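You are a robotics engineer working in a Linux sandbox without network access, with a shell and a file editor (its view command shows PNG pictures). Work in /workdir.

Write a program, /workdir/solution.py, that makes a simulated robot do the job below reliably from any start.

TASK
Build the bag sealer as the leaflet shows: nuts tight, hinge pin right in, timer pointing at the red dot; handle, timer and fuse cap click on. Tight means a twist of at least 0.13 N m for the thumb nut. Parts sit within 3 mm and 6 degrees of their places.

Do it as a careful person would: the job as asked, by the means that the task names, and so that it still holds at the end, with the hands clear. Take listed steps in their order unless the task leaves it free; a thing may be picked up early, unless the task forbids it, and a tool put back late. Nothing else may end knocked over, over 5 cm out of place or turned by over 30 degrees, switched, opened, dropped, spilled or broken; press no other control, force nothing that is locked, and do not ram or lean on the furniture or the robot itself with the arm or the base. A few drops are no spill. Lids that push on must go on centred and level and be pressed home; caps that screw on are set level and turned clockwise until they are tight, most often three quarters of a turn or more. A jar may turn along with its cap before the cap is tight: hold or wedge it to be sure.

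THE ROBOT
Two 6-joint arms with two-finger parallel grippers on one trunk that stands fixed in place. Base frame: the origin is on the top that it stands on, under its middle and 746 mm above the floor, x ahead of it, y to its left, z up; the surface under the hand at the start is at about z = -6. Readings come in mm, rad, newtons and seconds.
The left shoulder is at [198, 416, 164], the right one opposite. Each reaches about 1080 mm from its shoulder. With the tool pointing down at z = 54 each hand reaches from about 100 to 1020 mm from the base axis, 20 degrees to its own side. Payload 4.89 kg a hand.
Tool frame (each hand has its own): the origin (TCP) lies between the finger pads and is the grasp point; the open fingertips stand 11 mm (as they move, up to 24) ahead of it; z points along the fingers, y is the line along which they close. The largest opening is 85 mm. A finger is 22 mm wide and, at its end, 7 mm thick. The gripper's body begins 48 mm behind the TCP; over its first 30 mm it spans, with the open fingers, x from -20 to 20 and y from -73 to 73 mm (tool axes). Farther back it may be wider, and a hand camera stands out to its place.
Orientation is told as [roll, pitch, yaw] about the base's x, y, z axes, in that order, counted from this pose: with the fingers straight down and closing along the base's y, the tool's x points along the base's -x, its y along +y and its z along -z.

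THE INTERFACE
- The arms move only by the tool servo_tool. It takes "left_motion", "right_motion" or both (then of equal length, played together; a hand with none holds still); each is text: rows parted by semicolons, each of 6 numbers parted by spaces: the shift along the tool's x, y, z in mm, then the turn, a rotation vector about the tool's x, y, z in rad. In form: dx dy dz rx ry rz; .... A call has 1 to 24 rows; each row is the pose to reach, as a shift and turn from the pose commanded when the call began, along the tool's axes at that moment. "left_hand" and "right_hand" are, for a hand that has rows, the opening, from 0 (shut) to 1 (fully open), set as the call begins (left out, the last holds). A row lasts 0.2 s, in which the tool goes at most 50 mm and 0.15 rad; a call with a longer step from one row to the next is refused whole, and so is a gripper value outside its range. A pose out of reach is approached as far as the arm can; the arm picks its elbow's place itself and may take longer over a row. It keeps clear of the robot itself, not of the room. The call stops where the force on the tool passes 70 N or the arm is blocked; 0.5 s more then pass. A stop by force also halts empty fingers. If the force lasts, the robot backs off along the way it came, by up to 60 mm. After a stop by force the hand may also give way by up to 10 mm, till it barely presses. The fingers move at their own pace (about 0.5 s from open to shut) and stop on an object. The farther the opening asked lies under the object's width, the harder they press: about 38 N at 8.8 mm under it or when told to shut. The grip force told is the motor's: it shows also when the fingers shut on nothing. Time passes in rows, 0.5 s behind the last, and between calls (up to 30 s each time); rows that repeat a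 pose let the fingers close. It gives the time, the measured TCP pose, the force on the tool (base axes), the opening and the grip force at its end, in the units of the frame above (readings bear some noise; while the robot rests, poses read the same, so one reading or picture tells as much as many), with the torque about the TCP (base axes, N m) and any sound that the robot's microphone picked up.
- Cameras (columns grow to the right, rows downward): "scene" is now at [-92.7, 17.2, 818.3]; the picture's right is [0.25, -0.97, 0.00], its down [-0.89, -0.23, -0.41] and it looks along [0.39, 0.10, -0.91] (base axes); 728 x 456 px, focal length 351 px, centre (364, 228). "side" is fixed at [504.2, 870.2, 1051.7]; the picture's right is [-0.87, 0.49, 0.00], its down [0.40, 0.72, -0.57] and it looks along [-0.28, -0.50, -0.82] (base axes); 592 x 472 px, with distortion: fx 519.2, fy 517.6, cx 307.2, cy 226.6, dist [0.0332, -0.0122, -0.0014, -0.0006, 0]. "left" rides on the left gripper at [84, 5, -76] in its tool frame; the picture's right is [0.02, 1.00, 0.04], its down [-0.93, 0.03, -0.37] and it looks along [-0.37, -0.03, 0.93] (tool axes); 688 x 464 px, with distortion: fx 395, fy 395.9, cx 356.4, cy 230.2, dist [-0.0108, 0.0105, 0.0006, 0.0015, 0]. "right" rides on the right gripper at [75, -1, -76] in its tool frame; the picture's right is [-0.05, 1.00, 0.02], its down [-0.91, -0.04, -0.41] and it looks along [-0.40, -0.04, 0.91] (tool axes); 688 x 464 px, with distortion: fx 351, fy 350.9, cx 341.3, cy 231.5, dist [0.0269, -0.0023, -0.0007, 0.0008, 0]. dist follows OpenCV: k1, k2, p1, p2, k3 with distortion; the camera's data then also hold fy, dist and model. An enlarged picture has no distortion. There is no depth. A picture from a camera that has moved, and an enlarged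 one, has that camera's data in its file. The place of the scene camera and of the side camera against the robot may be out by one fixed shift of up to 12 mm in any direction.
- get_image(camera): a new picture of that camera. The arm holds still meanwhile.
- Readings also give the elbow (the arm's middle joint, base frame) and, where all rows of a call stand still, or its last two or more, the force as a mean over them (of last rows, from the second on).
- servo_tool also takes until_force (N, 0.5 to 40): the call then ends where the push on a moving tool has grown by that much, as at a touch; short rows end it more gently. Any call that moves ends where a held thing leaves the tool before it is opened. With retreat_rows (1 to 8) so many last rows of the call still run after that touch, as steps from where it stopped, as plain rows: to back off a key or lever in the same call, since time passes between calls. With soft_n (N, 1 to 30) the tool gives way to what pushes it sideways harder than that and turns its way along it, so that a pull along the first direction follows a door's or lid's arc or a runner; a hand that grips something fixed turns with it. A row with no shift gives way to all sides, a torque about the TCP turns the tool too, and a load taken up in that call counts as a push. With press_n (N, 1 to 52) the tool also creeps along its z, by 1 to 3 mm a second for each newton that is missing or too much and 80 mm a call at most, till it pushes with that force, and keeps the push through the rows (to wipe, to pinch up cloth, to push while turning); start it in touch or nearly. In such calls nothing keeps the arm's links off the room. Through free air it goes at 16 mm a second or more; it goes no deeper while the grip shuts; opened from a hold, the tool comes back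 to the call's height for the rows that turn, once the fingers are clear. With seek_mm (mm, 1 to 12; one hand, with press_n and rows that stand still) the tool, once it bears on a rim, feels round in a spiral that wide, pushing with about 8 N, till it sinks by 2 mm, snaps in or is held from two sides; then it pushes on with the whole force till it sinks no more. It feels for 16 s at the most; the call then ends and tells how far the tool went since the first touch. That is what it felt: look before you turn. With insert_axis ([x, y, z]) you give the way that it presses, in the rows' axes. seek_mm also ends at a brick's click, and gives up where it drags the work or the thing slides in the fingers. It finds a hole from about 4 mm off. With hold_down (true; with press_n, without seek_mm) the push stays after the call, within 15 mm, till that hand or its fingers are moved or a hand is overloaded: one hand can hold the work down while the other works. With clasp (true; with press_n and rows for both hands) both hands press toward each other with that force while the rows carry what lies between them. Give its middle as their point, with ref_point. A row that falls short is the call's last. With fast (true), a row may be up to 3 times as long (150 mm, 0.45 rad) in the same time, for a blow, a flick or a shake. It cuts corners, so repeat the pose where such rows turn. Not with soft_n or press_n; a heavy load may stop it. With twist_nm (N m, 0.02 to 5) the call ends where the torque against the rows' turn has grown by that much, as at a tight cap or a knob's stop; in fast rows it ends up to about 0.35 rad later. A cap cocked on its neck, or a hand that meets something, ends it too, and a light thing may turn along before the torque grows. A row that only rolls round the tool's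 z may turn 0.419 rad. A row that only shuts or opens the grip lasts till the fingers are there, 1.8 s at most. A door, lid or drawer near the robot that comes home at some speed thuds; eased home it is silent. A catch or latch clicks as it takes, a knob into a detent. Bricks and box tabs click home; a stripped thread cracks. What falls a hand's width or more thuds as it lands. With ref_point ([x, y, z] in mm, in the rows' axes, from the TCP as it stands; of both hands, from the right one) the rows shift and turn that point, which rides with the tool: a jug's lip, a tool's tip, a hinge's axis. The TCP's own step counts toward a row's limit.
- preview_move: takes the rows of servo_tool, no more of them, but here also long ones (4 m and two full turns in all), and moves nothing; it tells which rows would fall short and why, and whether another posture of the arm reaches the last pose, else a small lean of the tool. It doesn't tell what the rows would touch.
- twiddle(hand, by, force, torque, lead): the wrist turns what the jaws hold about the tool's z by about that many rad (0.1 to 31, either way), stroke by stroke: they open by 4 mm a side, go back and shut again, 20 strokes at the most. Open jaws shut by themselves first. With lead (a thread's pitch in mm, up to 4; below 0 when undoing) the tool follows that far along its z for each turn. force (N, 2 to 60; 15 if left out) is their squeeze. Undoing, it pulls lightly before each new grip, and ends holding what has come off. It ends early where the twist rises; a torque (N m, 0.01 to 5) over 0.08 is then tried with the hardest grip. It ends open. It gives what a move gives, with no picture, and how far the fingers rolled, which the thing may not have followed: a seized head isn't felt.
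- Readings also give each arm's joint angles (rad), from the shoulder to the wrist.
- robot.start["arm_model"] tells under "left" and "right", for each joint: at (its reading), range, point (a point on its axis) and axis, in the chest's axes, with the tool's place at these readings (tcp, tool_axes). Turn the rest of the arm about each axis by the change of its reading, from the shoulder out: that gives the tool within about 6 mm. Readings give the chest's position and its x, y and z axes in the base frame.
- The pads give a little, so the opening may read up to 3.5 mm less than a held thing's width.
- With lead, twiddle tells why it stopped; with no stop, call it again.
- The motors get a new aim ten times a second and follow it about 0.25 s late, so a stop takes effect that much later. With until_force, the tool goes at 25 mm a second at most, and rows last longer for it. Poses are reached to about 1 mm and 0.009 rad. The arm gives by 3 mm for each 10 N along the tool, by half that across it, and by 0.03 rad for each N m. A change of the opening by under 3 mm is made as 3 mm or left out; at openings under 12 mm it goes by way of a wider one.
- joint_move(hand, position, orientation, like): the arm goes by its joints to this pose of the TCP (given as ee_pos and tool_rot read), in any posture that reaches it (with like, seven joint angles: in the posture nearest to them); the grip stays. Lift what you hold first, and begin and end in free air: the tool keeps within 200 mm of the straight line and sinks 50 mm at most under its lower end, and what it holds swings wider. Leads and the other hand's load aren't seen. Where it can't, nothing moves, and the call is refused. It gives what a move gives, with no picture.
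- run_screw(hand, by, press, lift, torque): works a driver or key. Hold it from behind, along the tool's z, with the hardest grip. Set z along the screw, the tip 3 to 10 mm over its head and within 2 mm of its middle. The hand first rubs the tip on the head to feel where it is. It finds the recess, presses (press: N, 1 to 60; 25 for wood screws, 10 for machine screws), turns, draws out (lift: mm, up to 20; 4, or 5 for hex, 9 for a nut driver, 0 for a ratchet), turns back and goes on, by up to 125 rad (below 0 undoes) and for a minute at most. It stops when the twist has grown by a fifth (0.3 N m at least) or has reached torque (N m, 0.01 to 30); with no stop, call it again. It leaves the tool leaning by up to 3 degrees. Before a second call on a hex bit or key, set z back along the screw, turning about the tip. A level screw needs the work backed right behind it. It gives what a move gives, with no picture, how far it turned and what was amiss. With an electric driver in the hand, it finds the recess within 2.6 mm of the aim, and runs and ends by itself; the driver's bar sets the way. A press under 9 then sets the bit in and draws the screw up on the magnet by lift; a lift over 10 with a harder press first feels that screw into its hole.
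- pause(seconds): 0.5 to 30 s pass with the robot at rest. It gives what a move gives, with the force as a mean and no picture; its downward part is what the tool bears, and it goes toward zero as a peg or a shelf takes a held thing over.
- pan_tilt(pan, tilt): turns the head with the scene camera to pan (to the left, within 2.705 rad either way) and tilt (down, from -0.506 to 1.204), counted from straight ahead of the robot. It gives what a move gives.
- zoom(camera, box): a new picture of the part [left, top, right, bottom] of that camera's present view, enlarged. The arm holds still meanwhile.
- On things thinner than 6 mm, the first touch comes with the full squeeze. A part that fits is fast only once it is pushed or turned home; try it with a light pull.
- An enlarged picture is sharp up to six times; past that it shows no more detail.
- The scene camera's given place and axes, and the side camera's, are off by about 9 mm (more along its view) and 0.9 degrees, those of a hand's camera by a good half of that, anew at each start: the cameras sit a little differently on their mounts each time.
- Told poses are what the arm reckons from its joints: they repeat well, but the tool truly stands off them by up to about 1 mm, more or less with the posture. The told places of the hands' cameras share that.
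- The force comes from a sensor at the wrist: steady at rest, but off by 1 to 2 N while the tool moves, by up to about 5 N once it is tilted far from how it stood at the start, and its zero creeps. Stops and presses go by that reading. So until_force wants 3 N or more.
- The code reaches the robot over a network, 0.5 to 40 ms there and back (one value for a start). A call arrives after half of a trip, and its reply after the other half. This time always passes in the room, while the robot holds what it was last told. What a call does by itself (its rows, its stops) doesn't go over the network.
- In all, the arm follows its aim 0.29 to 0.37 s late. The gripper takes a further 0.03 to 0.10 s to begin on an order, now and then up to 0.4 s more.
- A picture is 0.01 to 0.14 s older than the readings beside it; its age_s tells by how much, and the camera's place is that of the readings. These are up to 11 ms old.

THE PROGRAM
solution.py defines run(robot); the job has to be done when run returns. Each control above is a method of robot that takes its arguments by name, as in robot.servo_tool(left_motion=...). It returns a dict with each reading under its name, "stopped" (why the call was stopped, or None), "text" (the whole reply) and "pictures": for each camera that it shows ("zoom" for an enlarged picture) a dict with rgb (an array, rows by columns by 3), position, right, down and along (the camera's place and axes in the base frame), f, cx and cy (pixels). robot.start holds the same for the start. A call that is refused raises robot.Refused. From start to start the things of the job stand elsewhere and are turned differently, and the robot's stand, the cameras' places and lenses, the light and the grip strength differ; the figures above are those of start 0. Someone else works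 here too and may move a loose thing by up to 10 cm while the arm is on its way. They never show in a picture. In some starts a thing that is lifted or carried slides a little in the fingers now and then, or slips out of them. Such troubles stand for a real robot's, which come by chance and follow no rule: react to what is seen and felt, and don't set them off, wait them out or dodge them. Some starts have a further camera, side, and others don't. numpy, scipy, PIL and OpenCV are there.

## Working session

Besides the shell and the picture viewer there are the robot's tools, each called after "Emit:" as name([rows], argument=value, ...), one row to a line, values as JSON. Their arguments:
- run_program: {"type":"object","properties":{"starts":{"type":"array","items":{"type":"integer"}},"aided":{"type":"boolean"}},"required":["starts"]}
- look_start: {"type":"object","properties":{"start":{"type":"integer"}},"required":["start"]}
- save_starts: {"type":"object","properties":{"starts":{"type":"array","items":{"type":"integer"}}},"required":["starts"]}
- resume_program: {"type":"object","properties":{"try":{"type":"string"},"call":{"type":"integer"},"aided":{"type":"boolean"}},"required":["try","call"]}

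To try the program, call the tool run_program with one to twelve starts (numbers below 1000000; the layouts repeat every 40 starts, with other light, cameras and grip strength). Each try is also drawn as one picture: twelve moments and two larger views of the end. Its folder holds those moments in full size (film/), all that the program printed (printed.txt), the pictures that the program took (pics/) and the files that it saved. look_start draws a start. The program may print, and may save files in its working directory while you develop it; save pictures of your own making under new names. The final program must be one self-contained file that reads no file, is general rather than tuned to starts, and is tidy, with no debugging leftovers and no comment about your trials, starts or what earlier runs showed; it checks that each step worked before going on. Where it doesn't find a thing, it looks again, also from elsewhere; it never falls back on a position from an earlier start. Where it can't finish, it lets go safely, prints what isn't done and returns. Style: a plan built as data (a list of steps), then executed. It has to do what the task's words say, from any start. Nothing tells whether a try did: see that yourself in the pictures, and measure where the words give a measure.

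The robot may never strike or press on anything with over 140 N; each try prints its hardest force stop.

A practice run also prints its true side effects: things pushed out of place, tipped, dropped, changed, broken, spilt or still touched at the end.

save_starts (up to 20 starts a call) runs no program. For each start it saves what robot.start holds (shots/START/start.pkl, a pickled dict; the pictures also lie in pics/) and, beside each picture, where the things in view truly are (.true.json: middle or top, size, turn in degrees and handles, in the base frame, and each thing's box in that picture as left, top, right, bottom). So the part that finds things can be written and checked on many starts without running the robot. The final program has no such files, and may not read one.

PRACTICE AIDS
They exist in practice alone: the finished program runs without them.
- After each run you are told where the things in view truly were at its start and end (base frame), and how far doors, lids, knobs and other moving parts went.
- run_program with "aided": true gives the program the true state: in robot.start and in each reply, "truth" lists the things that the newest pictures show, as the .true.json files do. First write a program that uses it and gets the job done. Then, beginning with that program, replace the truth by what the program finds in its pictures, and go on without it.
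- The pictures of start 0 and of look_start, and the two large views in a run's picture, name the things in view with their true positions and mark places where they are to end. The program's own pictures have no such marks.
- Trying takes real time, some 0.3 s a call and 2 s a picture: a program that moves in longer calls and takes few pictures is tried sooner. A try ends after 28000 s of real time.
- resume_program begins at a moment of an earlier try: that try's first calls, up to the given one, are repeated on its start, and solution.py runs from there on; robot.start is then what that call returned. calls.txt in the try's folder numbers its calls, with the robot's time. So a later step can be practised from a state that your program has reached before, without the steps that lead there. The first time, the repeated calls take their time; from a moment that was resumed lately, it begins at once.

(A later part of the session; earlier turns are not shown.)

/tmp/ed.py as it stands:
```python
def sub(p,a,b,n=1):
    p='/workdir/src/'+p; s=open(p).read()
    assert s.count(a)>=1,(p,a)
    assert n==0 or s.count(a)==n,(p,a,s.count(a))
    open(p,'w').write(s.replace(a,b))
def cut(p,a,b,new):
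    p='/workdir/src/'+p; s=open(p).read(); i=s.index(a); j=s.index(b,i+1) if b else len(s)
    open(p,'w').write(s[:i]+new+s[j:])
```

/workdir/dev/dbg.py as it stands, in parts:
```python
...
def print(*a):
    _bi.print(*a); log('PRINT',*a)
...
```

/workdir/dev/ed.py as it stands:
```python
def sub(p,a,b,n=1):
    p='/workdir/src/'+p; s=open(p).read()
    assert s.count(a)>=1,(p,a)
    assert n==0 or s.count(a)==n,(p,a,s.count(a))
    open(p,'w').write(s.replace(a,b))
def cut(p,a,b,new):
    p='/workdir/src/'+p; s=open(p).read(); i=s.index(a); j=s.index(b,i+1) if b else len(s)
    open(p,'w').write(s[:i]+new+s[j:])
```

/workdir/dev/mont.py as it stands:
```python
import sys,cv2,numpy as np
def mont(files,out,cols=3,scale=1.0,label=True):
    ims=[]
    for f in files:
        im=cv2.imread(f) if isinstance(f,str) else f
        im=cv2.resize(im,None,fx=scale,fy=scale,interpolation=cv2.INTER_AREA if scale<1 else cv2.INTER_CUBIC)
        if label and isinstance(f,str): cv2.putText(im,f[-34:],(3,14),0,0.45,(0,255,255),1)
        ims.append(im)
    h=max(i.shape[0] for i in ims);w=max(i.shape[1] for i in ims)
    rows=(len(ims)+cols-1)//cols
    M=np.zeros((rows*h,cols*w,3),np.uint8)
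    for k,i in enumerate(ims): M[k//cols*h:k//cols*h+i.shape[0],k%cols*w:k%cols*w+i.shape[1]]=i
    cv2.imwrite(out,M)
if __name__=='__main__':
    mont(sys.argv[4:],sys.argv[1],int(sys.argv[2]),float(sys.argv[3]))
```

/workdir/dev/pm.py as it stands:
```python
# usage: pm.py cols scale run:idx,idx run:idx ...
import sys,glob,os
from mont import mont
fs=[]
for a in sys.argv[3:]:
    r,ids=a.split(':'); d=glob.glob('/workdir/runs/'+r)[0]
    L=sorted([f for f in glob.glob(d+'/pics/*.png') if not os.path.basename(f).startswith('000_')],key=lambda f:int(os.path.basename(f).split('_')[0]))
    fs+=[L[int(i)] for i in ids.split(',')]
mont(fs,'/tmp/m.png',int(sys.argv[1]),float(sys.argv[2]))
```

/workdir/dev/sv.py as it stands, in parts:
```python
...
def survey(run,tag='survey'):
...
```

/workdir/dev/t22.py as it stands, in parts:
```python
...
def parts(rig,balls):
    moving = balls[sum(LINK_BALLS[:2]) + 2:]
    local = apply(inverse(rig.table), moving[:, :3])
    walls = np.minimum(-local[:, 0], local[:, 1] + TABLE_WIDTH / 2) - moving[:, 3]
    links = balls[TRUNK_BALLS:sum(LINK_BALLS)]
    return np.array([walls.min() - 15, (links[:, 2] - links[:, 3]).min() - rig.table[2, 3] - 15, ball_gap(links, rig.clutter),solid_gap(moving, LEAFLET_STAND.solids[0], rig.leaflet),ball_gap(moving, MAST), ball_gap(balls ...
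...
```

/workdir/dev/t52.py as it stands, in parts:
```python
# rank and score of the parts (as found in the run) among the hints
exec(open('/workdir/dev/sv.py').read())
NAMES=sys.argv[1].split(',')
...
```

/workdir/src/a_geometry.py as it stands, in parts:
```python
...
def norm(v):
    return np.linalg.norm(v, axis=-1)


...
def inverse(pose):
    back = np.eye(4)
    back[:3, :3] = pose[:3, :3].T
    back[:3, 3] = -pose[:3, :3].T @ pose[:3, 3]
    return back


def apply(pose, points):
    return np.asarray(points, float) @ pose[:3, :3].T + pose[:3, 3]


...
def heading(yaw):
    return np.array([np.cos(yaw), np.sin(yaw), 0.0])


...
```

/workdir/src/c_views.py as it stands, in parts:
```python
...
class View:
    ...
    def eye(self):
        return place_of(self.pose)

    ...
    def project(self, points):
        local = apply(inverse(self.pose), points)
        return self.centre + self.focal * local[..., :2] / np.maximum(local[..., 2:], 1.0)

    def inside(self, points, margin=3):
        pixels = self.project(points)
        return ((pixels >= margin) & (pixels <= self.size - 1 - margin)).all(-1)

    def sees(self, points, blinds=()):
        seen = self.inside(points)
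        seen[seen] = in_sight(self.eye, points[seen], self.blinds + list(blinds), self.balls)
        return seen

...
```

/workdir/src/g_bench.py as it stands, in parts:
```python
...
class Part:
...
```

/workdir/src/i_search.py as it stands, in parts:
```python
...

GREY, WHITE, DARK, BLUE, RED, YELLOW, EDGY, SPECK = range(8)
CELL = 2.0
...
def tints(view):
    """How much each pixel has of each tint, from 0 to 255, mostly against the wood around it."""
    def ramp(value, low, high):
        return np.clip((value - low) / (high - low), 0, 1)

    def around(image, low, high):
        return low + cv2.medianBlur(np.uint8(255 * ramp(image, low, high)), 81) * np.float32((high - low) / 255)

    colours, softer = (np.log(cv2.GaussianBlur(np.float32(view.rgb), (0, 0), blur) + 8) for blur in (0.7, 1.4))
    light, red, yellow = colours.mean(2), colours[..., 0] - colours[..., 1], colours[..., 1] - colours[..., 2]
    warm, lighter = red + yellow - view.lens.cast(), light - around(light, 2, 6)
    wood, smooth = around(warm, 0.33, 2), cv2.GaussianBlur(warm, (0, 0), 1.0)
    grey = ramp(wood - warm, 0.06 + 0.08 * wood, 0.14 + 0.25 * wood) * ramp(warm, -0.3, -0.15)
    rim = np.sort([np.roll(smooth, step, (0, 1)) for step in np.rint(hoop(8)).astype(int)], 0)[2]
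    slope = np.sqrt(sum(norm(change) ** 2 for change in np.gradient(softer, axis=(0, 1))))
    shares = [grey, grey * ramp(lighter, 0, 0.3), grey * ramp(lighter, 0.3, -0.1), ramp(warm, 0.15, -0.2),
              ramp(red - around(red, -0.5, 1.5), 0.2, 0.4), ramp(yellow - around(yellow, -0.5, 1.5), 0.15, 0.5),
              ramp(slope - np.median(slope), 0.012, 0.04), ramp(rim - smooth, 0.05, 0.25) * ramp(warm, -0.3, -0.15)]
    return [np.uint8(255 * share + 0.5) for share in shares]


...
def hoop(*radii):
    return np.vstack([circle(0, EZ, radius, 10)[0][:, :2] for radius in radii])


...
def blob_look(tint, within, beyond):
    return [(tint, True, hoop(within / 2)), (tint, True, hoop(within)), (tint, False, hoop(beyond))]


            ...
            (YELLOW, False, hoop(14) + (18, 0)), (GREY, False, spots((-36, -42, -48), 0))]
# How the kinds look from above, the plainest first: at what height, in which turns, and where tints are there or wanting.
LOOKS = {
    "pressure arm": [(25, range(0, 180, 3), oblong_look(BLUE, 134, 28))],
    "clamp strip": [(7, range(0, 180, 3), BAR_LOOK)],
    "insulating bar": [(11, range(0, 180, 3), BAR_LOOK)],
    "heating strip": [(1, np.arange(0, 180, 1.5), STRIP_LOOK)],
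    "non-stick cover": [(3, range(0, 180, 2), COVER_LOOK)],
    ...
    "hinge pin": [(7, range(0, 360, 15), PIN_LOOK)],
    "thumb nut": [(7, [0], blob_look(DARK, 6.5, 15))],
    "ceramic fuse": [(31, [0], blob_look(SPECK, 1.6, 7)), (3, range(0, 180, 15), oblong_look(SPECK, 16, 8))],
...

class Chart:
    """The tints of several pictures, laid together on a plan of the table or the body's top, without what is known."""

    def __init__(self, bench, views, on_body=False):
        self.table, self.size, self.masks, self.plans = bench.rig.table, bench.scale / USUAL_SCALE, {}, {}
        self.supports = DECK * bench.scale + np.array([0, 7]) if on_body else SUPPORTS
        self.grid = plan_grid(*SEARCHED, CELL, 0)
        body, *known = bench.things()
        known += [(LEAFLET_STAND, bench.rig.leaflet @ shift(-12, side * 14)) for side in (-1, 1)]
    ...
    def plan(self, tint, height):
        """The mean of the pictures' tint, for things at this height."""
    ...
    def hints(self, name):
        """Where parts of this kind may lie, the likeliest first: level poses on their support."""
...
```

```bash
cd /workdir; f=runs/022_start448/log.txt; n=$(grep -n "======= 10" $f | head -1 | cut -d: -f1); sed -n "$n,$((n+26))p" $f | grep -v "^hint\|rivals" | sed 's/ T=\[[^]]*\]//' | cut -c1-230; echo ...; n=$(grep -n "======= 12" $f | head -1 | cut -d: -f1); sed -n "$n,\$p" $f | grep -v "^hint\|rivals\|   pic" | sed 's/ T=\[[^]]*\]//' | cut -c1-200 | head -70
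```

```text
======= 10 fuse cap t 1340.6 call 683 real 2453
  misfit [ 371.84 -382.59  -71.03] [-20.1   87.74  -0.  ]
  misfit [ 371.84 -382.59  -71.03] [-20.1   87.74  -0.  ]
choice fuse cap 500.0 None 0 None
choice fuse cap 500.0 None 0 None
choice fuse cap 81.673 left 30 (array([ 1.17,  0.  , 21.  ]), array([0.71, 0.  , 0.71]))
   #684 t=1348.3 servo hand=60.0 l n=22 p=[278.9,469.8,73.1] r=[-0.499,0.776,-0.018] F=[2.8,-0.7,1.0] gap=59.5/0.0 
   pic 311 left [272, 120, 418, 218]
   #686 t=1350.1 servo l n=5 p=[246.0,415.1,63.0] r=[-0.007,0.778,-0.021] F=[2.5,0.1,-0.1] gap=59.5/0.0 
   pic 312 left [261, 190, 416, 294]
pick fit 0.741 0.674 0.606 381 [ 0.59  0.29  0.3  -0.01  0.   -0.09] z 9.999 sag 0.0
   #688 t=1351.8 servo hand=30.0 l n=1 p=[225.4,415.4,42.5] r=[-0.007,0.778,-0.023] F=[2.2,-0.1,0.1] gap=29.6/0.1 
   #689 t=1352.9 servo l n=2 p=[225.3,415.4,43.5] r=[-0.007,0.779,-0.021] F=[2.2,-0.5,0.4] gap=29.6/0.1 
   #690 t=1354.0 servo l n=2 p=[225.5,415.4,43.3] r=[0.002,0.784,-0.016] F=[2.5,-0.1,0.4] gap=29.6/0.1 
   #691 t=1355.1 servo l n=2 p=[225.6,415.4,43.7] r=[0.002,0.784,-0.014] F=[2.1,-0.4,0.2] gap=29.6/0.1 
   #692 t=1357.2 servo until_force=4.5 l n=7 p=[208.1,416.3,25.3] r=[0.002,0.784,-0.014] F=[2.7,-0.4,0.6] gap=29.6/0.1 
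   #693 t=1359.4 servo hand=11.5 l n=3 p=[208.1,416.3,25.4] r=[0.003,0.784,-0.014] F=[2.7,-0.6,0.7] gap=20.0/41.1 
   #694 t=1361.5 servo until_force=9 l n=4 p=[207.2,416.2,61.2] r=[0.003,0.784,-0.014] F=[2.5,-0.2,0.0] gap=20.0/41.4 
handing None
handing down [410.43 117.21   9.25] [-0. -1.  0.]
   #695 t=1368.5 servo l n=18 p=[299.7,334.9,36.1] r=[0.114,0.497,0.627] F=[3.3,-0.4,0.9] gap=20.0/40.9 stopped in row 7 (left hand): the force on the tool passed its limit at 88 N (the readings are from after the stop); the comma
PRINT fuse cap: the left arm was stopped in row 7 (left hand): the force on the tool passed its limit at 88 N (the readings are from after the stop)
handing None
handing down [410.43 117.21   9.25] [-0. -1.  0.]
   #696 t=1376.5 servo l n=12 p=[407.3,114.2,53.5] r=[0.012,0.78,1.573] F=[1.8,0.3,1.0] gap=20.0/40.8 
   #697 t=1380.4 servo until_force=4 l n=18 p=[407.9,114.0,24.6] r=[0.011,0.78,1.571] F=[2.1,-0.6,2.3] gap=20.0/41.2 stopped in row 17 (left hand): the force on the tool changed by as much as was asked; the commanded pose now lies
   #698 t=1381.3 servo l n=1 p=[407.8,114.3,25.5] r=[0.012,0.778,1.572] F=[2.1,-0.3,1.6] gap=20.0/41.0 
...
======= 12 pressure arm t 1628.9 call 856 real 2844
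  misfit [-59.67 303.23 -56.32 -69.49 370.12 -56.24] [ 0.   -0.02 16.7 ]
  misfit [-59.67 303.23 -56.32 -69.49 370.12 -56.24] [ 0.   -0.02 16.7 ]
choice pressure arm 2.495 right 29 (array([-2.97,  0.  , 12.  ]), array([ 0.,  0., -1.]))
   #857 t=1633.4 servo hand=60.0 r n=14 p=[361.4,-358.3,132.0] r=[-0.506,0.0,0.089] F=[0.5,0.3,1.3] gap=60.1/0.1 
   #860 t=1635.2 servo r n=5 p=[350.9,-414.5,99.8] r=[-0.004,-0.002,0.091] F=[0.6,-0.2,0.0] gap=60.1/0.1 
pick fit 0.824 0.769 0.551 1156 [-0.55 -0.27 -0.44  0.   -0.04 -0.02] z 8.539 sag 0.0
  signs [(0.43, 448), (0.0, 72)]
   #863 t=1636.6 servo hand=29.0 r n=1 p=[350.1,-413.2,79.6] r=[-0.004,-0.002,0.091] F=[-0.2,-0.3,0.4] gap=28.9/0.1 
   #864 t=1637.7 servo r n=2 p=[350.0,-414.1,78.6] r=[-0.004,-0.002,0.091] F=[0.2,0.0,0.4] gap=28.9/0.1 
   #865 t=1638.8 servo r n=2 p=[350.1,-413.0,78.7] r=[-0.004,-0.001,0.087] F=[-0.2,-0.4,0.2] gap=29.2/0.1 
   #866 t=1641.2 servo until_force=4.5 r n=9 p=[350.5,-413.3,44.0] r=[-0.004,-0.001,0.087] F=[0.2,0.4,0.6] gap=28.9/0.0 
   #867 t=1642.8 servo hand=10.61 r n=3 p=[350.4,-413.3,44.1] r=[-0.004,-0.001,0.087] F=[0.6,-0.1,0.2] gap=19.6/33.6 
   #868 t=1645.0 servo until_force=9 r n=4 p=[350.2,-412.9,80.3] r=[-0.004,-0.001,0.087] F=[0.3,0.2,-0.3] gap=10.8/0.1 stopped in row 4 (right hand): the held thing left the tool; the commanded pose i
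PRINT pressure arm: it has slipped out of the fingers
   #869 t=1648.9 servo hand=85.0 r n=16 p=[350.0,-57.8,231.3] r=[-0.002,0.347,0.002] F=[-0.1,-0.4,0.3] gap=85.2/0.0 
   #870 t=1653.3 servo hand=85.0 r n=18 p=[357.9,8.3,281.1] r=[0.002,0.098,-1.772] F=[0.3,-0.4,-0.5] gap=85.2/0.0 
find_body right 0.084 41
   #873 t=1660.5 servo hand=85.0 r n=24 p=[356.9,-74.2,280.6] r=[-0.037,0.061,1.058] F=[0.5,0.0,-0.2] gap=85.2/0.0 
   #874 t=1662.3 servo hand=85.0 r n=6 p=[355.3,-88.0,280.9] r=[0.0,0.1,1.536] F=[0.4,0.6,-0.6] gap=85.2/0.1 
find_body right 0.053 19
   #877 t=1667.5 servo hand=85.0 r n=14 p=[404.9,-50.2,280.7] r=[-0.001,0.101,2.965] F=[-0.5,0.2,0.1] gap=85.2/0.0 
find_body right 0.0 0
   #880 t=1675.0 servo hand=85.0 r n=24 p=[294.3,-43.1,280.7] r=[0.023,0.078,0.068] F=[0.9,0.0,0.5] gap=85.2/0.1 
   #881 t=1676.5 servo hand=85.0 r n=4 p=[285.7,-43.3,280.8] r=[0.0,0.1,-0.174] F=[0.8,0.1,-0.4] gap=85.2/0.0 
find_body right 0.393 693
follow body [-169.83   13.19   -1.45    0.      0.    176.88]
   #883 t=1682.8 servo hand=85.0 r n=12 p=[295.8,-385.2,230.7] r=[0.004,0.349,0.005] F=[0.2,0.0,0.1] gap=85.2/0.0 
   #885 t=1684.6 servo hand=85.0 r n=5 p=[326.0,-477.7,231.1] r=[0.004,0.349,0.005] F=[-0.1,1.2,0.3] gap=85.2/0.1 
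   #887 t=1686.4 servo hand=85.0 r n=5 p=[404.6,-420.2,230.9] r=[0.002,0.351,0.005] F=[-0.6,-0.1,-0.6] gap=85.2/0.0 
   #889 t=1688.5 servo hand=85.0 r n=3 p=[354.0,-446.8,222.7] r=[0.002,0.349,0.005] F=[0.6,0.1,0.0] gap=85.2/0.0 
  signs [(0.66, 157), (0.22, 157)]
   #891 t=1691.5 servo r n=7 p=[397.0,-349.8,195.6] r=[-0.578,0.52,-0.239] F=[0.2,-0.2,1.7] gap=85.2/0.2 
  signs [(0.6, 343), (0.11, 343)]
EXAMINED pressure arm -> pressure arm 0.705 0.522 2162 aside 6.944 low 0.503 up [ 0.06 -1.   -0.  ] sag 0.0 shown True 0.47 [0.79, 0.7]
  misfit [ 486.61 -409.58  -74.04   25.83 -364.67  -60.35] [  -8.17 -120.24  119.54]
  misfit [ 486.61 -409.58  -74.04   25.83 -364.67  -60.35] [  -8.17 -120.24  119.54]
choice pressure arm 500.0 None 0 None
choice pressure arm 500.0 None 0 None
choice pressure arm 26.879 right 40 (array([-30.97,   7.81,  15.75]), array([0., 1., 0.]))
   #895 t=1700.2 servo hand=60.0 r n=8 p=[420.7,-411.3,113.4] r=[-0.503,0.061,-0.407] F=[0.4,0.6,1.4] gap=60.1/0.1 
   #898 t=1702.0 servo r n=5 p=[384.1,-455.5,86.5] r=[-0.003,0.058,-0.403] F=[0.5,0.1,0.3] gap=60.1/0.0 
pick fit 0.785 0.645 0.328 1546 [-0.5   0.43  0.85  0.01  0.03 -0.01] z 19.329 sag 0.0
  signs [(0.52, 258), (0.0, 144)]
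   #901 t=1704.1 servo hand=40.0 r n=1 p=[381.4,-453.9,53.4] r=[-0.003,0.059,-0.403] F=[-0.5,0.5,0.4] gap=40.0/0.1 
   #902 t=1705.2 servo r n=2 p=[381.4,-453.9,53.4] r=[-0.003,0.059,-0.403] F=[-0.6,0.6,0.7] gap=40.0/0.1 
   #903 t=1706.3 servo r n=2 p=[381.5,-454.1,52.6] r=[0.002,0.059,-0.405] F=[-0.1,0.0,-0.3] gap=40.0/0.0 
   #904 t=1708.2 servo until_force=4.5 r n=6 p=[380.1,-454.1,32.2] r=[0.002,0.059,-0.405] F=[0.3,-0.4,0.4] gap=40.0/0.1 
   #905 t=1710.3 servo hand=22.5 r n=3 p=[380.1,-454.0,32.2] r=[0.004,0.059,-0.405] F=[0.6,-0.6,0.6] gap=31.6/40.4 
   #906 t=1712.5 servo until_force=9 r n=4 p=[380.1,-453.6,68.3] r=[0.002,0.059,-0.405] F=[-0.2,-0.2,-2.3] gap=31.6/39.8 
handing None
handing down [169.16 159.46   9.  ] [-0. -1.  0.]
   #907 t=1720.3 servo l n=24 p=[386.6,805.2,255.4] r=[0.007,-0.103,-1.121] F=[1.8,0.3,0.0] gap=85.2/0.0 
   #908 t=1721.8 servo l n=4 p=[274.1,874.1,278.9] r=[0.004,0.004,-0.895] F=[2.0,0.6,-0.2] gap=85.2/0.1 
   #909 t=1727.3 servo r n=24 p=[276.2,86.5,187.6] r=[0.002,0.0,-0.042] F=[0.1,-0.1,-1.8] gap=31.6/40.4 
   #910 t=1729.6 servo r n=8 p=[199.5,142.8,55.1] r=[0.004,0.0,0.003] F=[0.0,0.5,-1.1] gap=31.6/40.5 
   #911 t=1733.9 servo until_force=4 r n=19 p=[200.1,142.9,25.0] r=[0.004,0.0,0.003] F=[0.5,-0.7,-1.3] gap=31.6/40.5 stopped in row 19 (right hand): the force on the tool changed by as much as was ask
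   #912 t=1734.8 servo r n=1 p=[200.0,143.1,25.9] r=[0.004,0.0,0.003] F=[0.6,-0.5,-1.2] gap=31.6/40.0 
   #913 t=1736.3 servo hand=39.0 r n=3 p=[200.0,143.1,25.9] r=[0.004,0.0,0.003] F=[0.8,-0.5,0.5] gap=38.7/0.0 
   #914 t=1737.6 servo r n=3 p=[200.0,142.3,60.8] r=[0.004,0.0,0.003] F=[0.2,0.0,-0.1] gap=38.7/0.0 
choice pressure arm 500.0 None 0 None
choice pressure arm 500.0 None 0 None
choice pressure arm 27.383 left 40 (array([-30.97,   7.81,  15.75]), array([0., 1., 0.]))
   #915 t=1741.9 servo r n=16 p=[380.3,-180.3,420.1] r=[0.003,-0.002,-0.787] F=[0.1,0.4,-0.3] gap=38.7/0.0 
   #916 t=1747.4 servo hand=60.0 l n=24 p=[339.1,143.6,130.8] r=[0.384,0.201,-0.089] F=[1.9,0.7,-0.4] gap=60.5/0.0 
   #917 t=1749.3 servo hand=60.0 l n=6 p=[216.6,87.8,114.1] r=[0.504,0.002,0.004] F=[1.3,0.7,-0.6] gap=60.5/0.0 
   #920 t=1751.1 servo l n=5 p=[200.8,143.7,81.9] r=[0.009,0.004,0.005] F=[2.0,-0.3,0.2] gap=60.5/0.1 
pick fit 0.829 0.844 0.583 1444 [ 0.83  0.92 -1.35 -0.01 -0.01  0.16] z 9.831 sag 0.0
  signs [(0.6, 368), (0.01, 144)]
   #923 t=1753.2 servo hand=40.0 l n=1 p=[201.8,145.1,45.9] r=[0.004,0.002,0.005] F=[1.8,0.3,0.0] gap=40.4/0.2 
```

```bash
cd /workdir; sed -n '/^def find_body/,/^def [a-z]/p' src/h_calibrate.py; sed -n 1,54p src/e_arms.py; f=runs/022_start446/log.txt; n=$(grep -n "^follow body" $f | tail -3 | head -1 | cut -d: -f1);  sed -n "$n,\$p" $f | grep "EXAM\|pick fit\|choice\|PRINT\|hint" | cut -c1-190 | tail -22; echo; grep "EXAMINED thumb\|hint thumb\|PRINT\|=====\|pick fit" runs/022_start457/log.txt | grep -A1 "hint thumb nut [0-9.]* \[1[3-7][0-9.]* 3[6-9]\|PRINT" | cut -c1-190 | head -50
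```

```text
def find_body(bench, hand):
    """Look for the body with the hand's camera: where it was, else where the head's camera shows it."""
    rig = bench.rig
    for side in (PI / 2, -PI / 2, 0, PI):
        pose = easy_view(rig, hand, bench.on_body((0, 0, DECK)), 330, yaw_of(bench.body) + side, 0.1)
        if pose is None:
            continue
        rig.travel(hand, pose, FULL_GAP)
        view = rig.look(hand)
        guess = spot_body(view, rig.table, rig.leaflet).pose
        fit = fit_body_roughly(bench, view, [guess, guess @ turn(PI * EZ)])
        log("find_body", hand, fit.score, fit.count)  # DEV
        if fit.score > 0.35 and fit.count > 150:
            return level(place_of(fit.pose), yaw_of(fit.pose))
        scene = View(rig.call("get_image", camera="scene")["pictures"]["scene"], rig.lenses["scene"], balls=rig.own_balls())
        bench.body = max((spot_body(v, rig.table, rig.leaflet) for v in (view, scene)), key=lambda spot: spot.score).pose
        bench.refresh()
    raise Trouble("the sealer's body was not found")


def align_room(bench):
# ---------------------------------------------------------------- the arms and the room

ARM_FOOT = np.array([60.0, -420.0, 164.0])      # the right arm's; the left arm is its mirror image
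MIRROR = np.diag([1.0, -1.0, 1.0, 1.0])
UPPER_ARM, FOREARM, SIDESTEP, WRIST, HAND = 425.0, 392.0, 134.0, 100.0, 242.0
JOINT_LOW = np.array([-2.9, -1.2, 0.3, -1.0, 0.35, -2.98])
JOINT_HIGH = np.array([2.9, 1.8, 2.75, 4.5, 2.8, 2.98])
FEET = np.array([(ARM_FOOT[0], side * ARM_FOOT[1], z, 72) for side in (-1, 1) for z in (75, 130, 180)])
MAST = np.array([(0, 0, 30, 58), (0, 0, 95, 45), (60, 0, 105, 32)]
                + [(20 - 0.25 * z, 0, z, 26) for z in range(130, 700, 35)], float)


def mirrored(hand, pose):
    return pose if hand == "right" else MIRROR @ pose @ MIRROR


def joints_for(hand, pose):
    """The six joint angles, elbow up, that give this tool pose; None where it is out of reach."""
    pose = mirrored(hand, pose)
    ahead = pose[:3, 2]
    wrist = place_of(pose) - HAND * ahead - ARM_FOOT
    if norm(wrist[:2]) < SIDESTEP + 30:
        return None
    swing = np.arctan2(wrist[1], wrist[0]) - np.arcsin(SIDESTEP / norm(wrist[:2]))
    out, side = heading(swing), heading(swing + PI / 2)
    link = unit(np.cross(ahead, side))
    far, high = (wrist - WRIST * link) @ out, (wrist - WRIST * link)[2]
    bend = (far ** 2 + high ** 2 - UPPER_ARM ** 2 - FOREARM ** 2) / (2 * UPPER_ARM * FOREARM)
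    elbow = np.arccos(np.clip(bend, -1, 1))
    lift = np.arctan2(far, high) - np.arctan2(FOREARM * np.sin(elbow), UPPER_ARM + FOREARM * bend)
    joints = np.array([swing, lift, elbow, lift + elbow + np.arctan2(link[2], link @ out), np.arccos(ahead @ side),
                       np.arctan2(-np.cross(ahead, link) @ pose[:3, 0], -link @ pose[:3, 0])])
    return joints if ((joints > JOINT_LOW) & (joints < JOINT_HIGH)).all() else None


def arm_chain(joints):
    """The right arm at these joint angles: its links as (from, to, radius), and its tool pose."""
    swing, lift, bend, nod, tilt, roll = joints
    out, side = heading(swing), heading(swing + PI / 2)
    elbow = ARM_FOOT + UPPER_ARM * (np.sin(lift) * out + np.cos(lift) * EZ)
    knuckle = elbow + FOREARM * (np.sin(lift + bend) * out + np.cos(lift + bend) * EZ)
    link = np.cos(nod - lift - bend) * out + np.sin(nod - lift - bend) * EZ
    wrist = knuckle + SIDESTEP * side + WRIST * link
    ahead = np.cos(tilt) * side + np.sin(tilt) * np.cross(side, link)
    links = [(ARM_FOOT - 140 * EZ, ARM_FOOT + 15 * EZ, 72), (ARM_FOOT, ARM_FOOT + 155 * side, 66),
             (ARM_FOOT + 138 * side, elbow + 138 * side, 50), (elbow + 155 * side, elbow, 68),
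             (elbow + 7 * side, knuckle + 7 * side, 44), (knuckle - 12 * side, knuckle + SIDESTEP * side, 48),
             (wrist - 118 * link, wrist, 48), (wrist - 18 * ahead, wrist + 150 * ahead, 46)]
    return links, frame(wrist + HAND * ahead, -np.cos(roll) * link - np.sin(roll) * np.cross(ahead, link), ahead)


def pose_for(hand, joints):
    return mirrored(hand, arm_chain(joints)[1])

hint thumb nut 0.736 [ 29.87 505.14  -1.25]
hint thumb nut 0.716 [ 15.42 506.9   -9.25]
hint thumb nut 0.699 [150.46 331.87  -9.25]
EXAMINED thumb nut -> thumb nut 0.255 0.091 254 aside 2.174 low -5.244 up [-0.82  0.06  0.56] sag 0.0 shown False 0.47 [0.41, 0.11]
hint thumb nut 0.692 [ 44.01 505.36   6.75]
hint thumb nut 0.857 [423.35   2.51  55.02]
EXAMINED thumb nut -> thumb nut 0.518 0.23 256 aside 5.111 low 80.334 up [-0.99  0.15  0.01] sag 0.0 shown False 0.65 [0.53, 0.51]
hint thumb nut 0.706 [ 254.48 -184.21   48.02]
EXAMINED thumb nut -> thumb nut 0.614 0.114 101 aside 3.11 low 58.633 up [-0.96  0.02  0.28] sag 0.0 shown False 0.47 [0.69, 0.61]
hint thumb nut 0.647 [ 373.12 -191.74   55.02]
EXAMINED thumb nut -> thumb nut 0.121 0.03 127 aside
hint thumb nut 0.647 [ 243.17 -240.67   48.02]
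EXAMINED thumb nut -> thumb nut 0.244 0.055 126 aside
hint thumb nut 0.646 [ 352.64 -203.08   48.02]
EXAMINED thumb nut -> thumb nut 0.124 0.018 126 aside
hint thumb nut 0.617 [ 424.16 -181.63   55.02]
EXAMINED thumb nut -> thumb nut 0.02 0.014 126 aside
EXAMINED thumb nut -> thumb nut 0.782 0.134 254 aside 3.144 low 82.915 up [-1.  0.  0.] sag 0.0 shown True 0.65 [0.79, 0.79]
choice thumb nut 15.927 right 26 (array([-2.19,  0.  , -1.5 ]), array([ 0.5 , -0.  , -0.87]))
pick fit 0.251 0.306 0.262 252 [-0.59  0.72 -0.96  0.01 -0.01  0.8 ] z 90.534 sag 0.0
PRINT thumb nut: it is no longer where it was seen
PRINT Not done: thumb nut, ceramic fuse, fuse cap, timer knob, pressure arm, hinge pin, arm handle

PRINT thumb nut: it was not found
hint thumb nut 0.805 [  89.59 -325.57   15.83]
--
PRINT thumb nut: it is no longer where it was seen
hint thumb nut 0.772 [147.72 317.44  15.83]
--
PRINT thumb nut: it was not found
hint thumb nut 0.762 [146.78 323.37   7.83]
--
PRINT thumb nut: it was not found
PRINT Not done: thumb nut, ceramic fuse, fuse cap, timer knob, pressure arm, hinge pin, arm handle
```

```bash
cd /workdir/dev; python3 pm.py 4 0.5 022_start446:295,297,299,301,303,305,307,309,311,313,315,317
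```

```text
(no output)
```

View /tmp/m.png

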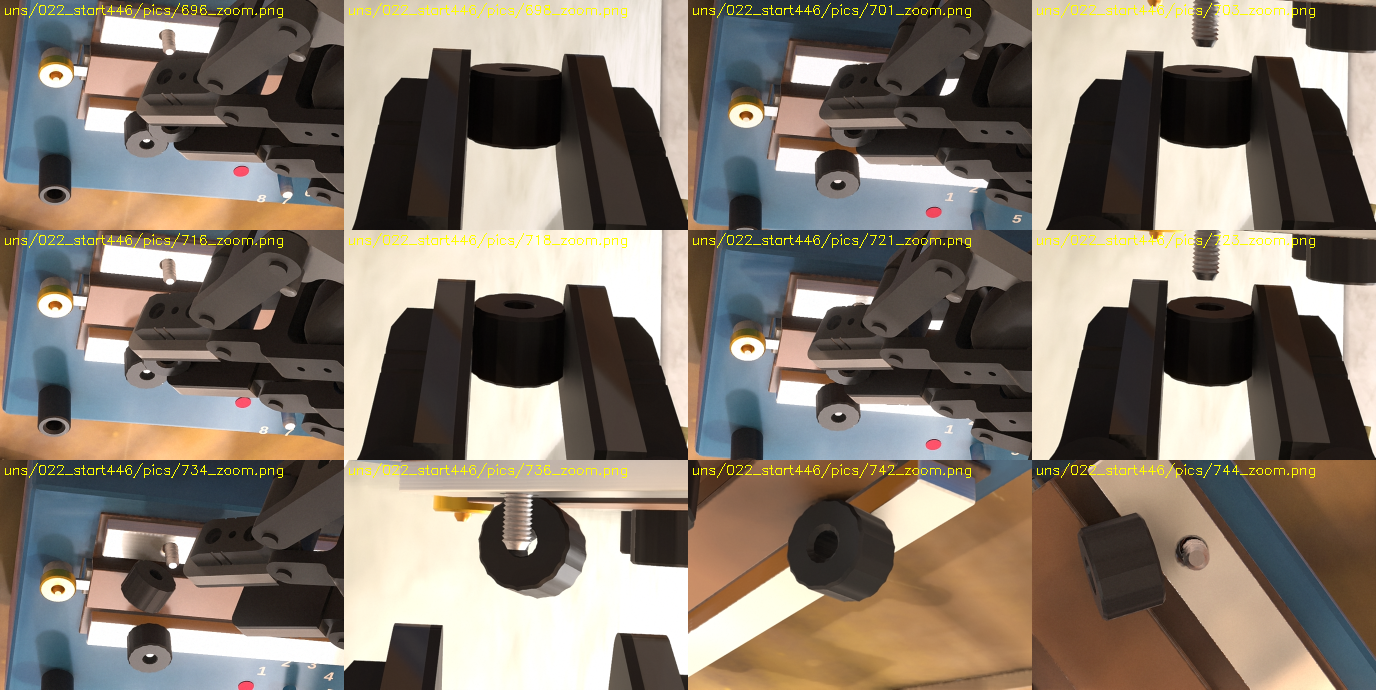

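```bash
cd /workdir/dev; cat > t55.py <<'E'
exec(open('/workdir/dev/sv.py').read())
m,b,V=survey('022_start457'); P=np.array([[156.,375,14]])
V+=survey('022_start457','thumb nut')[2]
tiles=[]
for v in V:
    if v.focal[0]<600 and v.size[0]==688 and v.inside(P,20)[0] and abs(v.eye[2]-330)<70:
        s=v.sees(P)[0]; g=v.sees(P*(1,1,0))[0]; u=v.project(P)[0].astype(int)
        print(m['meta'].index(v.meta) if 0 else '',v.meta['cam'][0],int(s),int(g),end=';')
        t=cv2.getRectSubPix(v.rgb,(90,90),(float(u[0]),float(u[1]))); t=cv2.resize(t,(135,135)); cv2.putText(t,f"{v.meta['cam'][0]}{int(s)}{int(g)}",(2,12),0,.45,(255,0,255)); tiles.append(t)
tiles=tiles[:30]; tiles+=[0*tiles[0]]*(-len(tiles)%10)
cv2.imwrite('/tmp/m.png',np.vstack([np.hstack(tiles[i:i+10]) for i in range(0,len(tiles),10)])[...,::-1])
E
python3 t55.py; echo; grep -n "pic " ../runs/022_start448/log.txt | awk -F: -v a=$(grep -n "find_body right 0.084" ../runs/022_start448/log.txt | cut -d: -f1) '$1>a-3 && $1<a+22' | tr '\n' ' '; sed -n '/^def fit_body_roughly/,/^def [a-z]/p;/^def easy_view/,/^def [a-z]/p' ../src/h_calibrate.py; grep -n "find_body" ../src/*.py | cut -c1-140
```

```text
 l 0 0; l 0 0; l 1 1; l 0 0; l 1 1; l 1 1; l 1 1; l 0 1; l 1 1; l 1 1; l 1 1; l 1 1; l 1 1; l 0 1; l 1 1; l 1 1; l 1 1; l 1 1; l 0 1; l 1 1; l 1 1; l 1 1; l 1 1; l 0 1; l 1 1; l 1 1; l 1 1; l 1 1; l 1 1; l 0 1; l 1 1; l 1 1; l 1 1; l 1 1; l 1 1; l 1 1; l 0 1; l 1 1; l 1 1; l 1 1; l 1 1; l 1 1; l 1 1; l 0 1; l 1 1; l 1 1; l 1 1; l 1 1; l 1 1; l 1 1; l 0 1;
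1303:   pic 371 right  1305:   pic 372 scene  1308:   pic 373 right  1310:   pic 374 scene  1312:   pic 375 right  1314:   pic 376 scene  1317:   pic 377 right  1321:   pic 378 right  1323:   pic 379 right  1325:   pic 380 right  def easy_view(rig, hand, point, distance, yaw, pitch):
    """A tool pose that looks at the point from about this side, or None."""
    for aside in (0, 0.3, -0.3, 0.6, -0.6, 0.9, -0.9):
        pose = rig.aimed(hand, point, distance, yaw + aside, pitch)
        if rig.ease(hand, [pose]) > 15 and rig.route(hand, pose)[0] >= 0:
            return pose
    return None


def fit_body_roughly(bench, view, guesses):
def fit_body_roughly(bench, view, guesses):
    """The body in this picture, from guesses that may be well off."""
    fits, fitted = [], [(part.kind.shape, part.local) for part in bench.parts if part.carrier == "body"]
    for x, y in itertools.product((0, -16, 16), repeat=2):
        for start in (shift(x, y) @ guess for guess in guesses):
            pose = fit_edges(bench.rough_shape, start, [view], (20, 20, 20, 0.01, 0.01, 0.2), (14, 10, 7, 5, 3, 2), 4,
                             [(shape, start @ local) for shape, local in fitted]).pose
            fits.append(fit_edges(bench.shape, pose, [view], (9, 9, 9, 0.02, 0.02, 0.05), (4, 3, 2, 1, 0.5), 1.5,
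                                  [(shape, pose @ local) for shape, local in fitted]))
        if best_fit(fits).score > 0.55:
            break
    return best_fit(fits)


def find_body(bench, hand):
../src/h_calibrate.py:50:def find_body(bench, hand):
../src/h_calibrate.py:61:        log("find_body", hand, fit.score, fit.count)  # DEV
../src/h_calibrate.py:117:        bench.body = find_body(bench, hand)
../src/k_fit.py:40:            bench.body = find_body(bench, OTHER[hand])
../src/y_plan.py:39:    pose = find_body(bench, look_down(bench, place_of(bench.body)))
```

View /tmp/m.png

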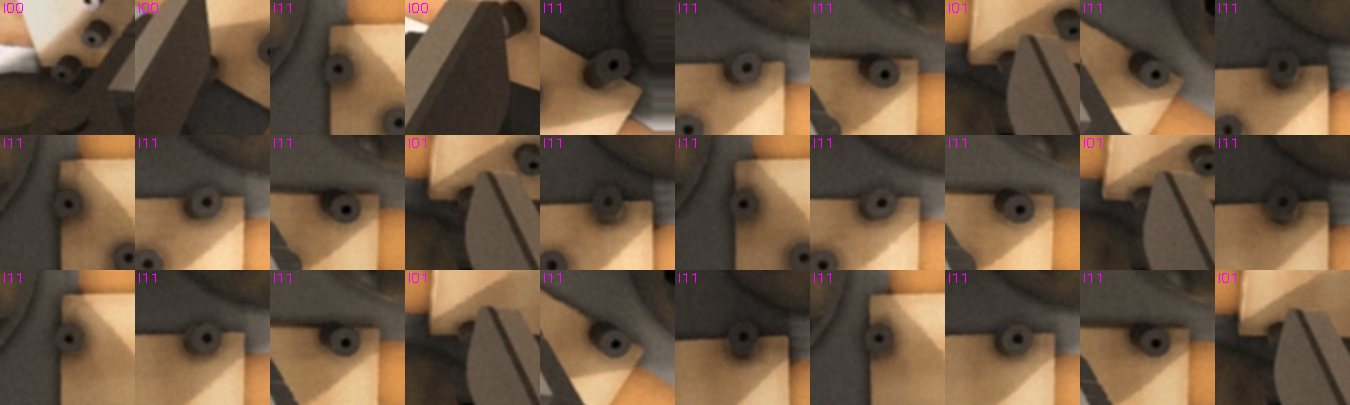

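```bash
cd /workdir/dev; cat t52.py | head -20; python3 - <<'E'
import sys; sys.path.insert(0,'/workdir/dev')
from ed import *
sub('i_search.py','EDGY, SPECK = range(8)','EDGY, SPECK, HOLE = range(9)')
sub('i_search.py','''    colours, softer =''','''    def under_rim(image, radius):
        return np.sort([np.roll(image, step, (0, 1)) for step in np.rint(hoop(radius)).astype(int)], 0)[2] - image

    colours, softer =''')
sub('i_search.py','''    rim = np.sort([np.roll(smooth, step, (0, 1)) for step in np.rint(hoop(8)).astype(int)], 0)[2]
''','')
sub('i_search.py','''ramp(rim - smooth, 0.05, 0.25) * ramp(warm, -0.3, -0.15)]''','''ramp(under_rim(smooth, 8), 0.05, 0.25) * ramp(warm, -0.3, -0.15),
              ndimage.maximum_filter(ramp(under_rim(light, 6), 0.2, 0.6), 3)]''')
sub('i_search.py','''(7, [0], blob_look(DARK, 6.5, 15))],''','''(7, [0], blob_look(DARK, 6.5, 15)), (12, [0], [(HOLE, True, hoop(0.5)), (GREY, True, hoop(6))])],''')
E
cat > t56.py <<'E'
exec(open('/workdir/dev/sv.py').read())
for run in sys.argv[1:]:
    run=os.path.basename(run); m,b,V=survey(run); V=[v for v in V if v.focal[0]<420 and v.size[0]==688][:12]
    S=m['snaps'][0]; T=[l[:2,3] for n,l,c,s in S['parts'] if n=='thumb nut']+([np.array([156,375])] if '457' in run else [])
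    for n,l,c,s in S['parts']:
        if n not in('thumb nut','ceramic fuse'): b.parts.append(Part(b.kinds[n],l))
    print(run[-3:],' '.join(('*' if min(norm(np.array(T)-h[:2,3]))<9 else '')+f'{s:.2f}'[1:] for s,h in itertools.islice(Chart(b,V).hints('thumb nut'),10)))
E
python3 t56.py ../runs/022_* ../runs/021_start42*
```

```text
# rank and score of the parts (as found in the run) among the hints
exec(open('/workdir/dev/sv.py').read())
NAMES=sys.argv[1].split(',')
for run in sys.argv[2:]:
    m,b,V=survey(run); V=[v for v in V if v.focal[0]<600 and 'zoom' not in v.meta['file']][:12]
    A=[(n,l) for n,l,c,s in m['snaps'][0]['parts']]
    if run.endswith('436'): A.append(('heating strip',level((369,223,14),PI)))
    out=[]
    for n in LOOKS:
        T=[l for k,l in A if k==n]
        if any(w in n for w in NAMES):
            H=list(itertools.islice(Chart(b,V).hints(n),8))
            for l in T:
                r=[(i,s) for i,(s,h) in enumerate(H) if norm(place_of(h)[:2]-apply(l,b.kinds[n].shape.middle)[:2])<14]
                out.append(f"{n[:6]}:{(r[0][0],round(float(r[0][1]),2)) if r else None}")
            out.append('next %.2f'%(H[len(T)][0] if len(H)>len(T) else 0))
        for l in T: b.put(Part(b.kinds[n],l),l)
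    print(run[9:],len(A),*out,flush=True)
310 *.99 *.99 *.98 *.98 .76 .75 .75 .73 .73 .72
436 *.99 *.98 *.96 *.94 .80 .79 .75 .74 .73 .73
441 *.98 *.98 *.97 *.97 .74 .74 .72 .71 .70 .70
442 
444 *.99 *.99 *.98 *.98 .77 .76 .76 .75 .74 .73
445 *.98 *.98 *.98 *.93 .90 .78 .77 .77 .76 .75
446 *.99 *.99 *.97 *.94 .83 .81 .79 .78 .76 .71
448 *.98 *.97 *.96 *.95 .76 .70 .70 .69 .68 .65
451 *.98 *.97 *.96 *.96 .78 .75 .73 .73 .72 .72
452 *.98 *.98 *.98 *.95 .76 .76 .75 .75 .74 .74
457 *.99 *.92 *.89 .82 .78 .75 .71 .70 .70 .62
459 .94 .94 .85 .84 .76 .76 .76 .75 .74 .74
422 
423 .75 .72 .69 .67 .63 .61 .60 .60 .57 .57
425 
426 *.99 *.99 *.98 *.98 .75 .74 .74 .73 .72 .72
427 *.98 *.97 *.97 *.95 .78 .75 .74 .74 .73 .72
428 
429 *.98 *.98 *.97 *.95 .85 .78 .76 .75 .73 .72
```

```bash
cd /workdir/dev; cat > t56.py <<'E'
exec(open('/workdir/dev/sv.py').read())
for run in sys.argv[1:]:
    run=os.path.basename(run); m,b,V=survey(run); V=[v for v in V if 'zoom' not in v.meta['file']]
    S=m['snaps'][0]; T=[l[:2,3] for n,l,c,s in S['parts'] if n=='thumb nut']+([np.array([156,375])] if '457' in run else [])
    for n,l,c,s in S['parts']:
        if n not in('thumb nut','ceramic fuse'): b.parts.append(Part(b.kinds[n],l))
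    for W in (V[:12],V[12:26]):
        if W: print(run[-3:],' '.join(('*' if min(norm(np.array(T)-h[:2,3]))<9 else '')+f'{s:.2f}'[1:] for s,h in itertools.islice(Chart(b,W).hints('thumb nut'),10)))
        if '457' in run:
            C=Chart(b,W); c=np.rint((apply(inverse(b.rig.table),np.array([156,375.,0]))-C.grid[0,0])[:2]/2).astype(int)
            for t in HOLE,GREY: print((9.9*C.plan(t,20)[c[0]-4:c[0]+5,c[1]-4:c[1]+5]).astype(int).tolist())
E
python3 t56.py ../runs/022_*{442,457,459} ../runs/021_start42{2,3,5,8} | sed 's/, //g'
```

```text
442 *.99 *.99 *.98 *.98 .90 .77 .75 .73 .72 .72
457 *.98 .93 *.87 *.85 .81 .76 .73 .70 .67 .67
[[200000000][100000011][000430000][002994000][005994000][001970000][000000000][000000000][000000000]]
[[223110210][020020000][042201100][154101200][266000500][057414500][027876300][002320000][000000000]]
457 *.98 *.97 *.96 .78 .75 .71 .70 .70 .70 .69
[[001110000][000000000][000000000][000895000][004997000][001996002][000110003][100000000][100000000]]
[[212210112][114324213][123445301][134314300][234002420][145215410][035656300][001443000][000000000]]
459 *.99 *.98 *.98 *.93 .91 .80 .79 .78 .77 .75
422 *.98 *.98 *.98 *.98 .79 .79 .78 .78 .77 .71
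423 *.98 *.98 *.97 *.97 .85 .75 .73 .72 .72 .71
425 *.98 *.98 *.97 *.96 .69 .65 .63 .62 .62 .61
428 *.98 *.98 *.97 *.96 .71 .69 .66 .66 .64 .63
```

```bash
cd /workdir/dev; python3 - <<'E'
import sys; sys.path.insert(0,'/workdir/dev')
from ed import *
sub('i_search.py','ndimage.maximum_filter(ramp(under_rim(light, 6), 0.2, 0.6), 3)]','ndimage.maximum_filter(ramp(under_rim(light, 6), 0.2, 0.6) * ramp(np.quantile(light, 0.7) - light, 1.0, 1.4), 3)]')
sub('i_search.py','(GREY, True, hoop(6))])]','(HOLE, False, hoop(8))])]')
E
sed -i '/if .457. in run:$/,$d' t56.py; python3 t56.py ../runs/022_*{442,445,446,457,459} ../runs/021_start42{2,3,5,8} | sed 's/, //g'
```

```text
442 *.99 *.99 *.99 *.99 .99 .99 .98 .98 .98 .97
445 *.99 *.99 *.99 .96 .96 .96 .95 .95 .95 .94
446 *.99 .99 *.99 *.99 .98 .97 .95 .94 *.94 .93
457 *.99 *.99 *.98 .95 .95 .94 .92 .92 .91 .89
457 *.99 .99 *.99 *.99 *.97 .96 .95 .94 .94 .93
459 *.99 *.99 *.99 *.99 .98 .97 .97 .97 .96 .96
422 *.99 .99 *.99 *.99 *.99 .98 .98 .97 .97 .97
423 *.99 *.99 *.99 *.99 .97 .97 .97 .96 .96 .96
425 *.99 *.99 *.99 *.99 .99 .98 .97 .96 .94 .93
428 *.99 .99 *.99 *.99 *.99 .98 .98 .96 .96 .95
```

```bash
cd /workdir/dev; python3 - <<'E'
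import sys; sys.path.insert(0,'/workdir/dev')
from ed import *
sub('i_search.py','ndimage.maximum_filter(ramp(under_rim(light, 6), 0.2, 0.6) * ramp(np.quantile(light, 0.7) - light, 1.0, 1.4), 3)]','ndimage.maximum_filter(ramp(under_rim(light, 6), 0.2, 0.6), 3), ramp(light - np.quantile(light, 0.7), -0.8, -0.5)]')
sub('i_search.py','SPECK, HOLE = range(9)','SPECK, HOLE, BRIGHT = range(10)')
sub('i_search.py','[(HOLE, True, hoop(0.5)), (HOLE, False, hoop(8))])]','NUT_LOOK)]')
sub('i_search.py','# How the kinds look from above','NUT_LOOK = [(HOLE, True, hoop(0.5)), (BRIGHT, False, hoop(5.5)), (BRIGHT, True, hoop(14))]\n# How the kinds look from above')
E
python3 t56.py ../runs/022_*{442,445,446,457,459} ../runs/021_start42{2,3,5,8} | sed 's/, //g'
```

```text
442 *.96 *.96 *.95 *.92 .77 .75 .75 .74 .72 .72
445 *.95 *.94 *.94 *.93 .78 .77 .77 .76 .75 *.73
446 *.99 *.97 *.95 *.94 .83 .81 .79 .79 .78 .76
457 *.84 .81 *.79 .76 *.75 .73 .70 .69 .67 *.67
457 *.94 *.92 *.85 .79 .79 .78 .75 .74 .72 .72
459 *.98 *.96 *.96 *.93 .91 .80 .79 .78 .77 .75
422 *.97 *.97 *.97 *.93 .86 .86 .86 .79 .78 .75
423 *.93 *.93 *.93 *.90 .85 .75 .72 .71 .69 .69
425 *.98 *.93 *.92 *.91 .69 .65 .64 .62 .61 .61
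428 *.96 *.93 *.90 *.88 .71 .69 .66 .65 .65 .64
```

```bash
cd /workdir/dev; cat > t57.py <<'E'
exec(open('/workdir/dev/sv.py').read())
OPT=[[(HOLE, True, hoop(0.5)), (BRIGHT, False, hoop(5.5)), (EDGY, True, hoop(8.5)), (HOLE, False, hoop(7))],
[(HOLE, True, hoop(0.5)), (BRIGHT, False, hoop(5.5)), (GREY, False, hoop(14)), (GREY, True, hoop(5.5))],
[(HOLE, True, hoop(0.5)), (BRIGHT, False, hoop(5.5)), (EDGY, True, hoop(8.5)), (HOLE, False, hoop(7)),(GREY, True, hoop(5.5))]]
for run in sys.argv[1:]:
    run=os.path.basename(run); m,b,V=survey(run); V=[v for v in V if 'zoom' not in v.meta['file']]
    S=m['snaps'][0]; T=[l[:2,3] for n,l,c,s in S['parts'] if n=='thumb nut']+([np.array([156,375])] if '457' in run else [])
    for n,l,c,s in S['parts']:
        if n not in('thumb nut','ceramic fuse'): b.parts.append(Part(b.kinds[n],l))
    for W in (V[:12],V[12:26]):
      if W:
        C=Chart(b,W); print(run[-3:],end=' ')
        for o in OPT:
            LOOKS['thumb nut']=[(12,[0],o)]
            print(''.join(('*' if min(norm(np.array(T)-h[:2,3]))<9 else ' ')+f'{s:.2f}'[2:] for s,h in itertools.islice(C.hints('thumb nut'),7)),end=' | ')
        print()
E
python3 t57.py ../runs/022_*{442,445,446,457,459} ../runs/021_start42{2,3,5,8}
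```

```text
442 *91 83 83 82 80 79 78 | *94*80 71*64 64 61*60 | *93*81 75 73 73 71 70 | 
445  75 74 74 73 73 70 68 | *60*56*53 51 49 48 |  62*61*59 57*53 52 52 | 
446 *99*98 85 82 82 81 80 | *99*98*76*74 60 58 58 | *98*98*75*72 66 65 64 | 
457 *95*80 77 75 74 73 72 | *75*70 53*53 52*48 47 | *78*78*56 52*52 51 49 | 
457  91 87*86 82*81 80 80 | *85*64*62 56 55*53 52 | *88*70*67 60*59 56 56 | 
459 *81*78 77 77 76 76 75 | *82*79*74*73 54 52 51 | *82*81*76*75 69 68 61 | 
422  80 79 74 74 73 73 73 |  69*69 69 69*66*66 62 | *74 69 68 68*66 65*64 | 
423 *89 81 80 78*74 74 74 | *89*75*71*66 61 60 59 | *90*78*75 70 70*68 64 | 
425  74 70 69 69 68 68 68 | *62*61 57 56*55*53 52 | *64 64 62*61 61 60*57 | 
428 *77 75 71 69 69 67 67 | *77*67*64*62 47 46 46 | *79*71*69*63 57 52 52 | 
```

```bash
cd /workdir/dev; python3 - <<'E'
import sys; sys.path.insert(0,'/workdir/dev')
from ed import *
old=open('/workdir/old/src_021/i_search.py').read()
cut('i_search.py','GREY, WHITE','class Chart',old[old.index('GREY, WHITE'):old.index('class Chart')])
sub('i_search.py','''    rim = np.sort(''','''    black = ramp(light - np.quantile(light, 0.7), -0.5, -0.8) * ramp(np.abs(warm - 0.05), 0.35, 0.2)
    rim = np.sort(''')
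sub('i_search.py','grey * ramp(lighter, 0.3, -0.1), ramp','np.maximum(grey * ramp(lighter, 0.3, -0.1), black), ramp')
E
python3 - <<'E'
s=open('t57.py').read()
i=s.index('OPT='); j=s.index('for run')
s=s[:i]+'''arc=lambda r,a:r*np.array([heading(x)[:2] for x in np.linspace(-a,a,9)])
B=(7,[0],blob_look(DARK,6.5,15))
OPT=[[B],[B,(7,range(0,360,30),B[2][:2]+[(DARK,False,arc(13,1.6))])]]
'''+s[j:].replace("[(12,[0],o)]","o").replace(",7)),end",",10)),end")
open('t57.py','w').write(s)
E
python3 t57.py ../runs/022_*{442,445,446,457,459} ../runs/021_start42{2,3,5,8}
```

```text
442 *96*96*95*92 79 76 75 74 73 72 |  98*98*96*96*93 92 92 89 88 87 | 
445 *95*95*94*94 78 77 77 76 75 75 | *96*95*95*95 93 92 91 91 90 89 | 
446 *96*95*94*94 79 77 73 72 71 70 | *97 97*97 96*96*94 93 88 87 83 | 
457 *84 81*77 76 70 70 69*68 67 67 |  91 90*86*86 85 83 81*80 78 76 | 
457 *94*92*86 78 75 70 70 69 69 69 |  96 96*96 94*93 92 88*87 87 83 | 
459 *98*96*96*95 91 80 80 79 78 77 | *98*98*98*97 97 96 95 92 92 91 | 
422 *97*97*97*93 79 78 76 74 73 73 | *98*98*97*95 92 89 89 89 87 86 | 
423 *93*93*93*90 75 75 73 73 72 71 | *95*95*94 93*92 91 85 84 83 83 | 
425 *98*94*94*92 72 69 68 67 64 63 | *98*96*95 94*94 85 81 77 77 77 | 
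428 *96*93*90*88 74 72 71 69 69 68 | *96*95 92*91*90 87 84 84 80 79 | 
```

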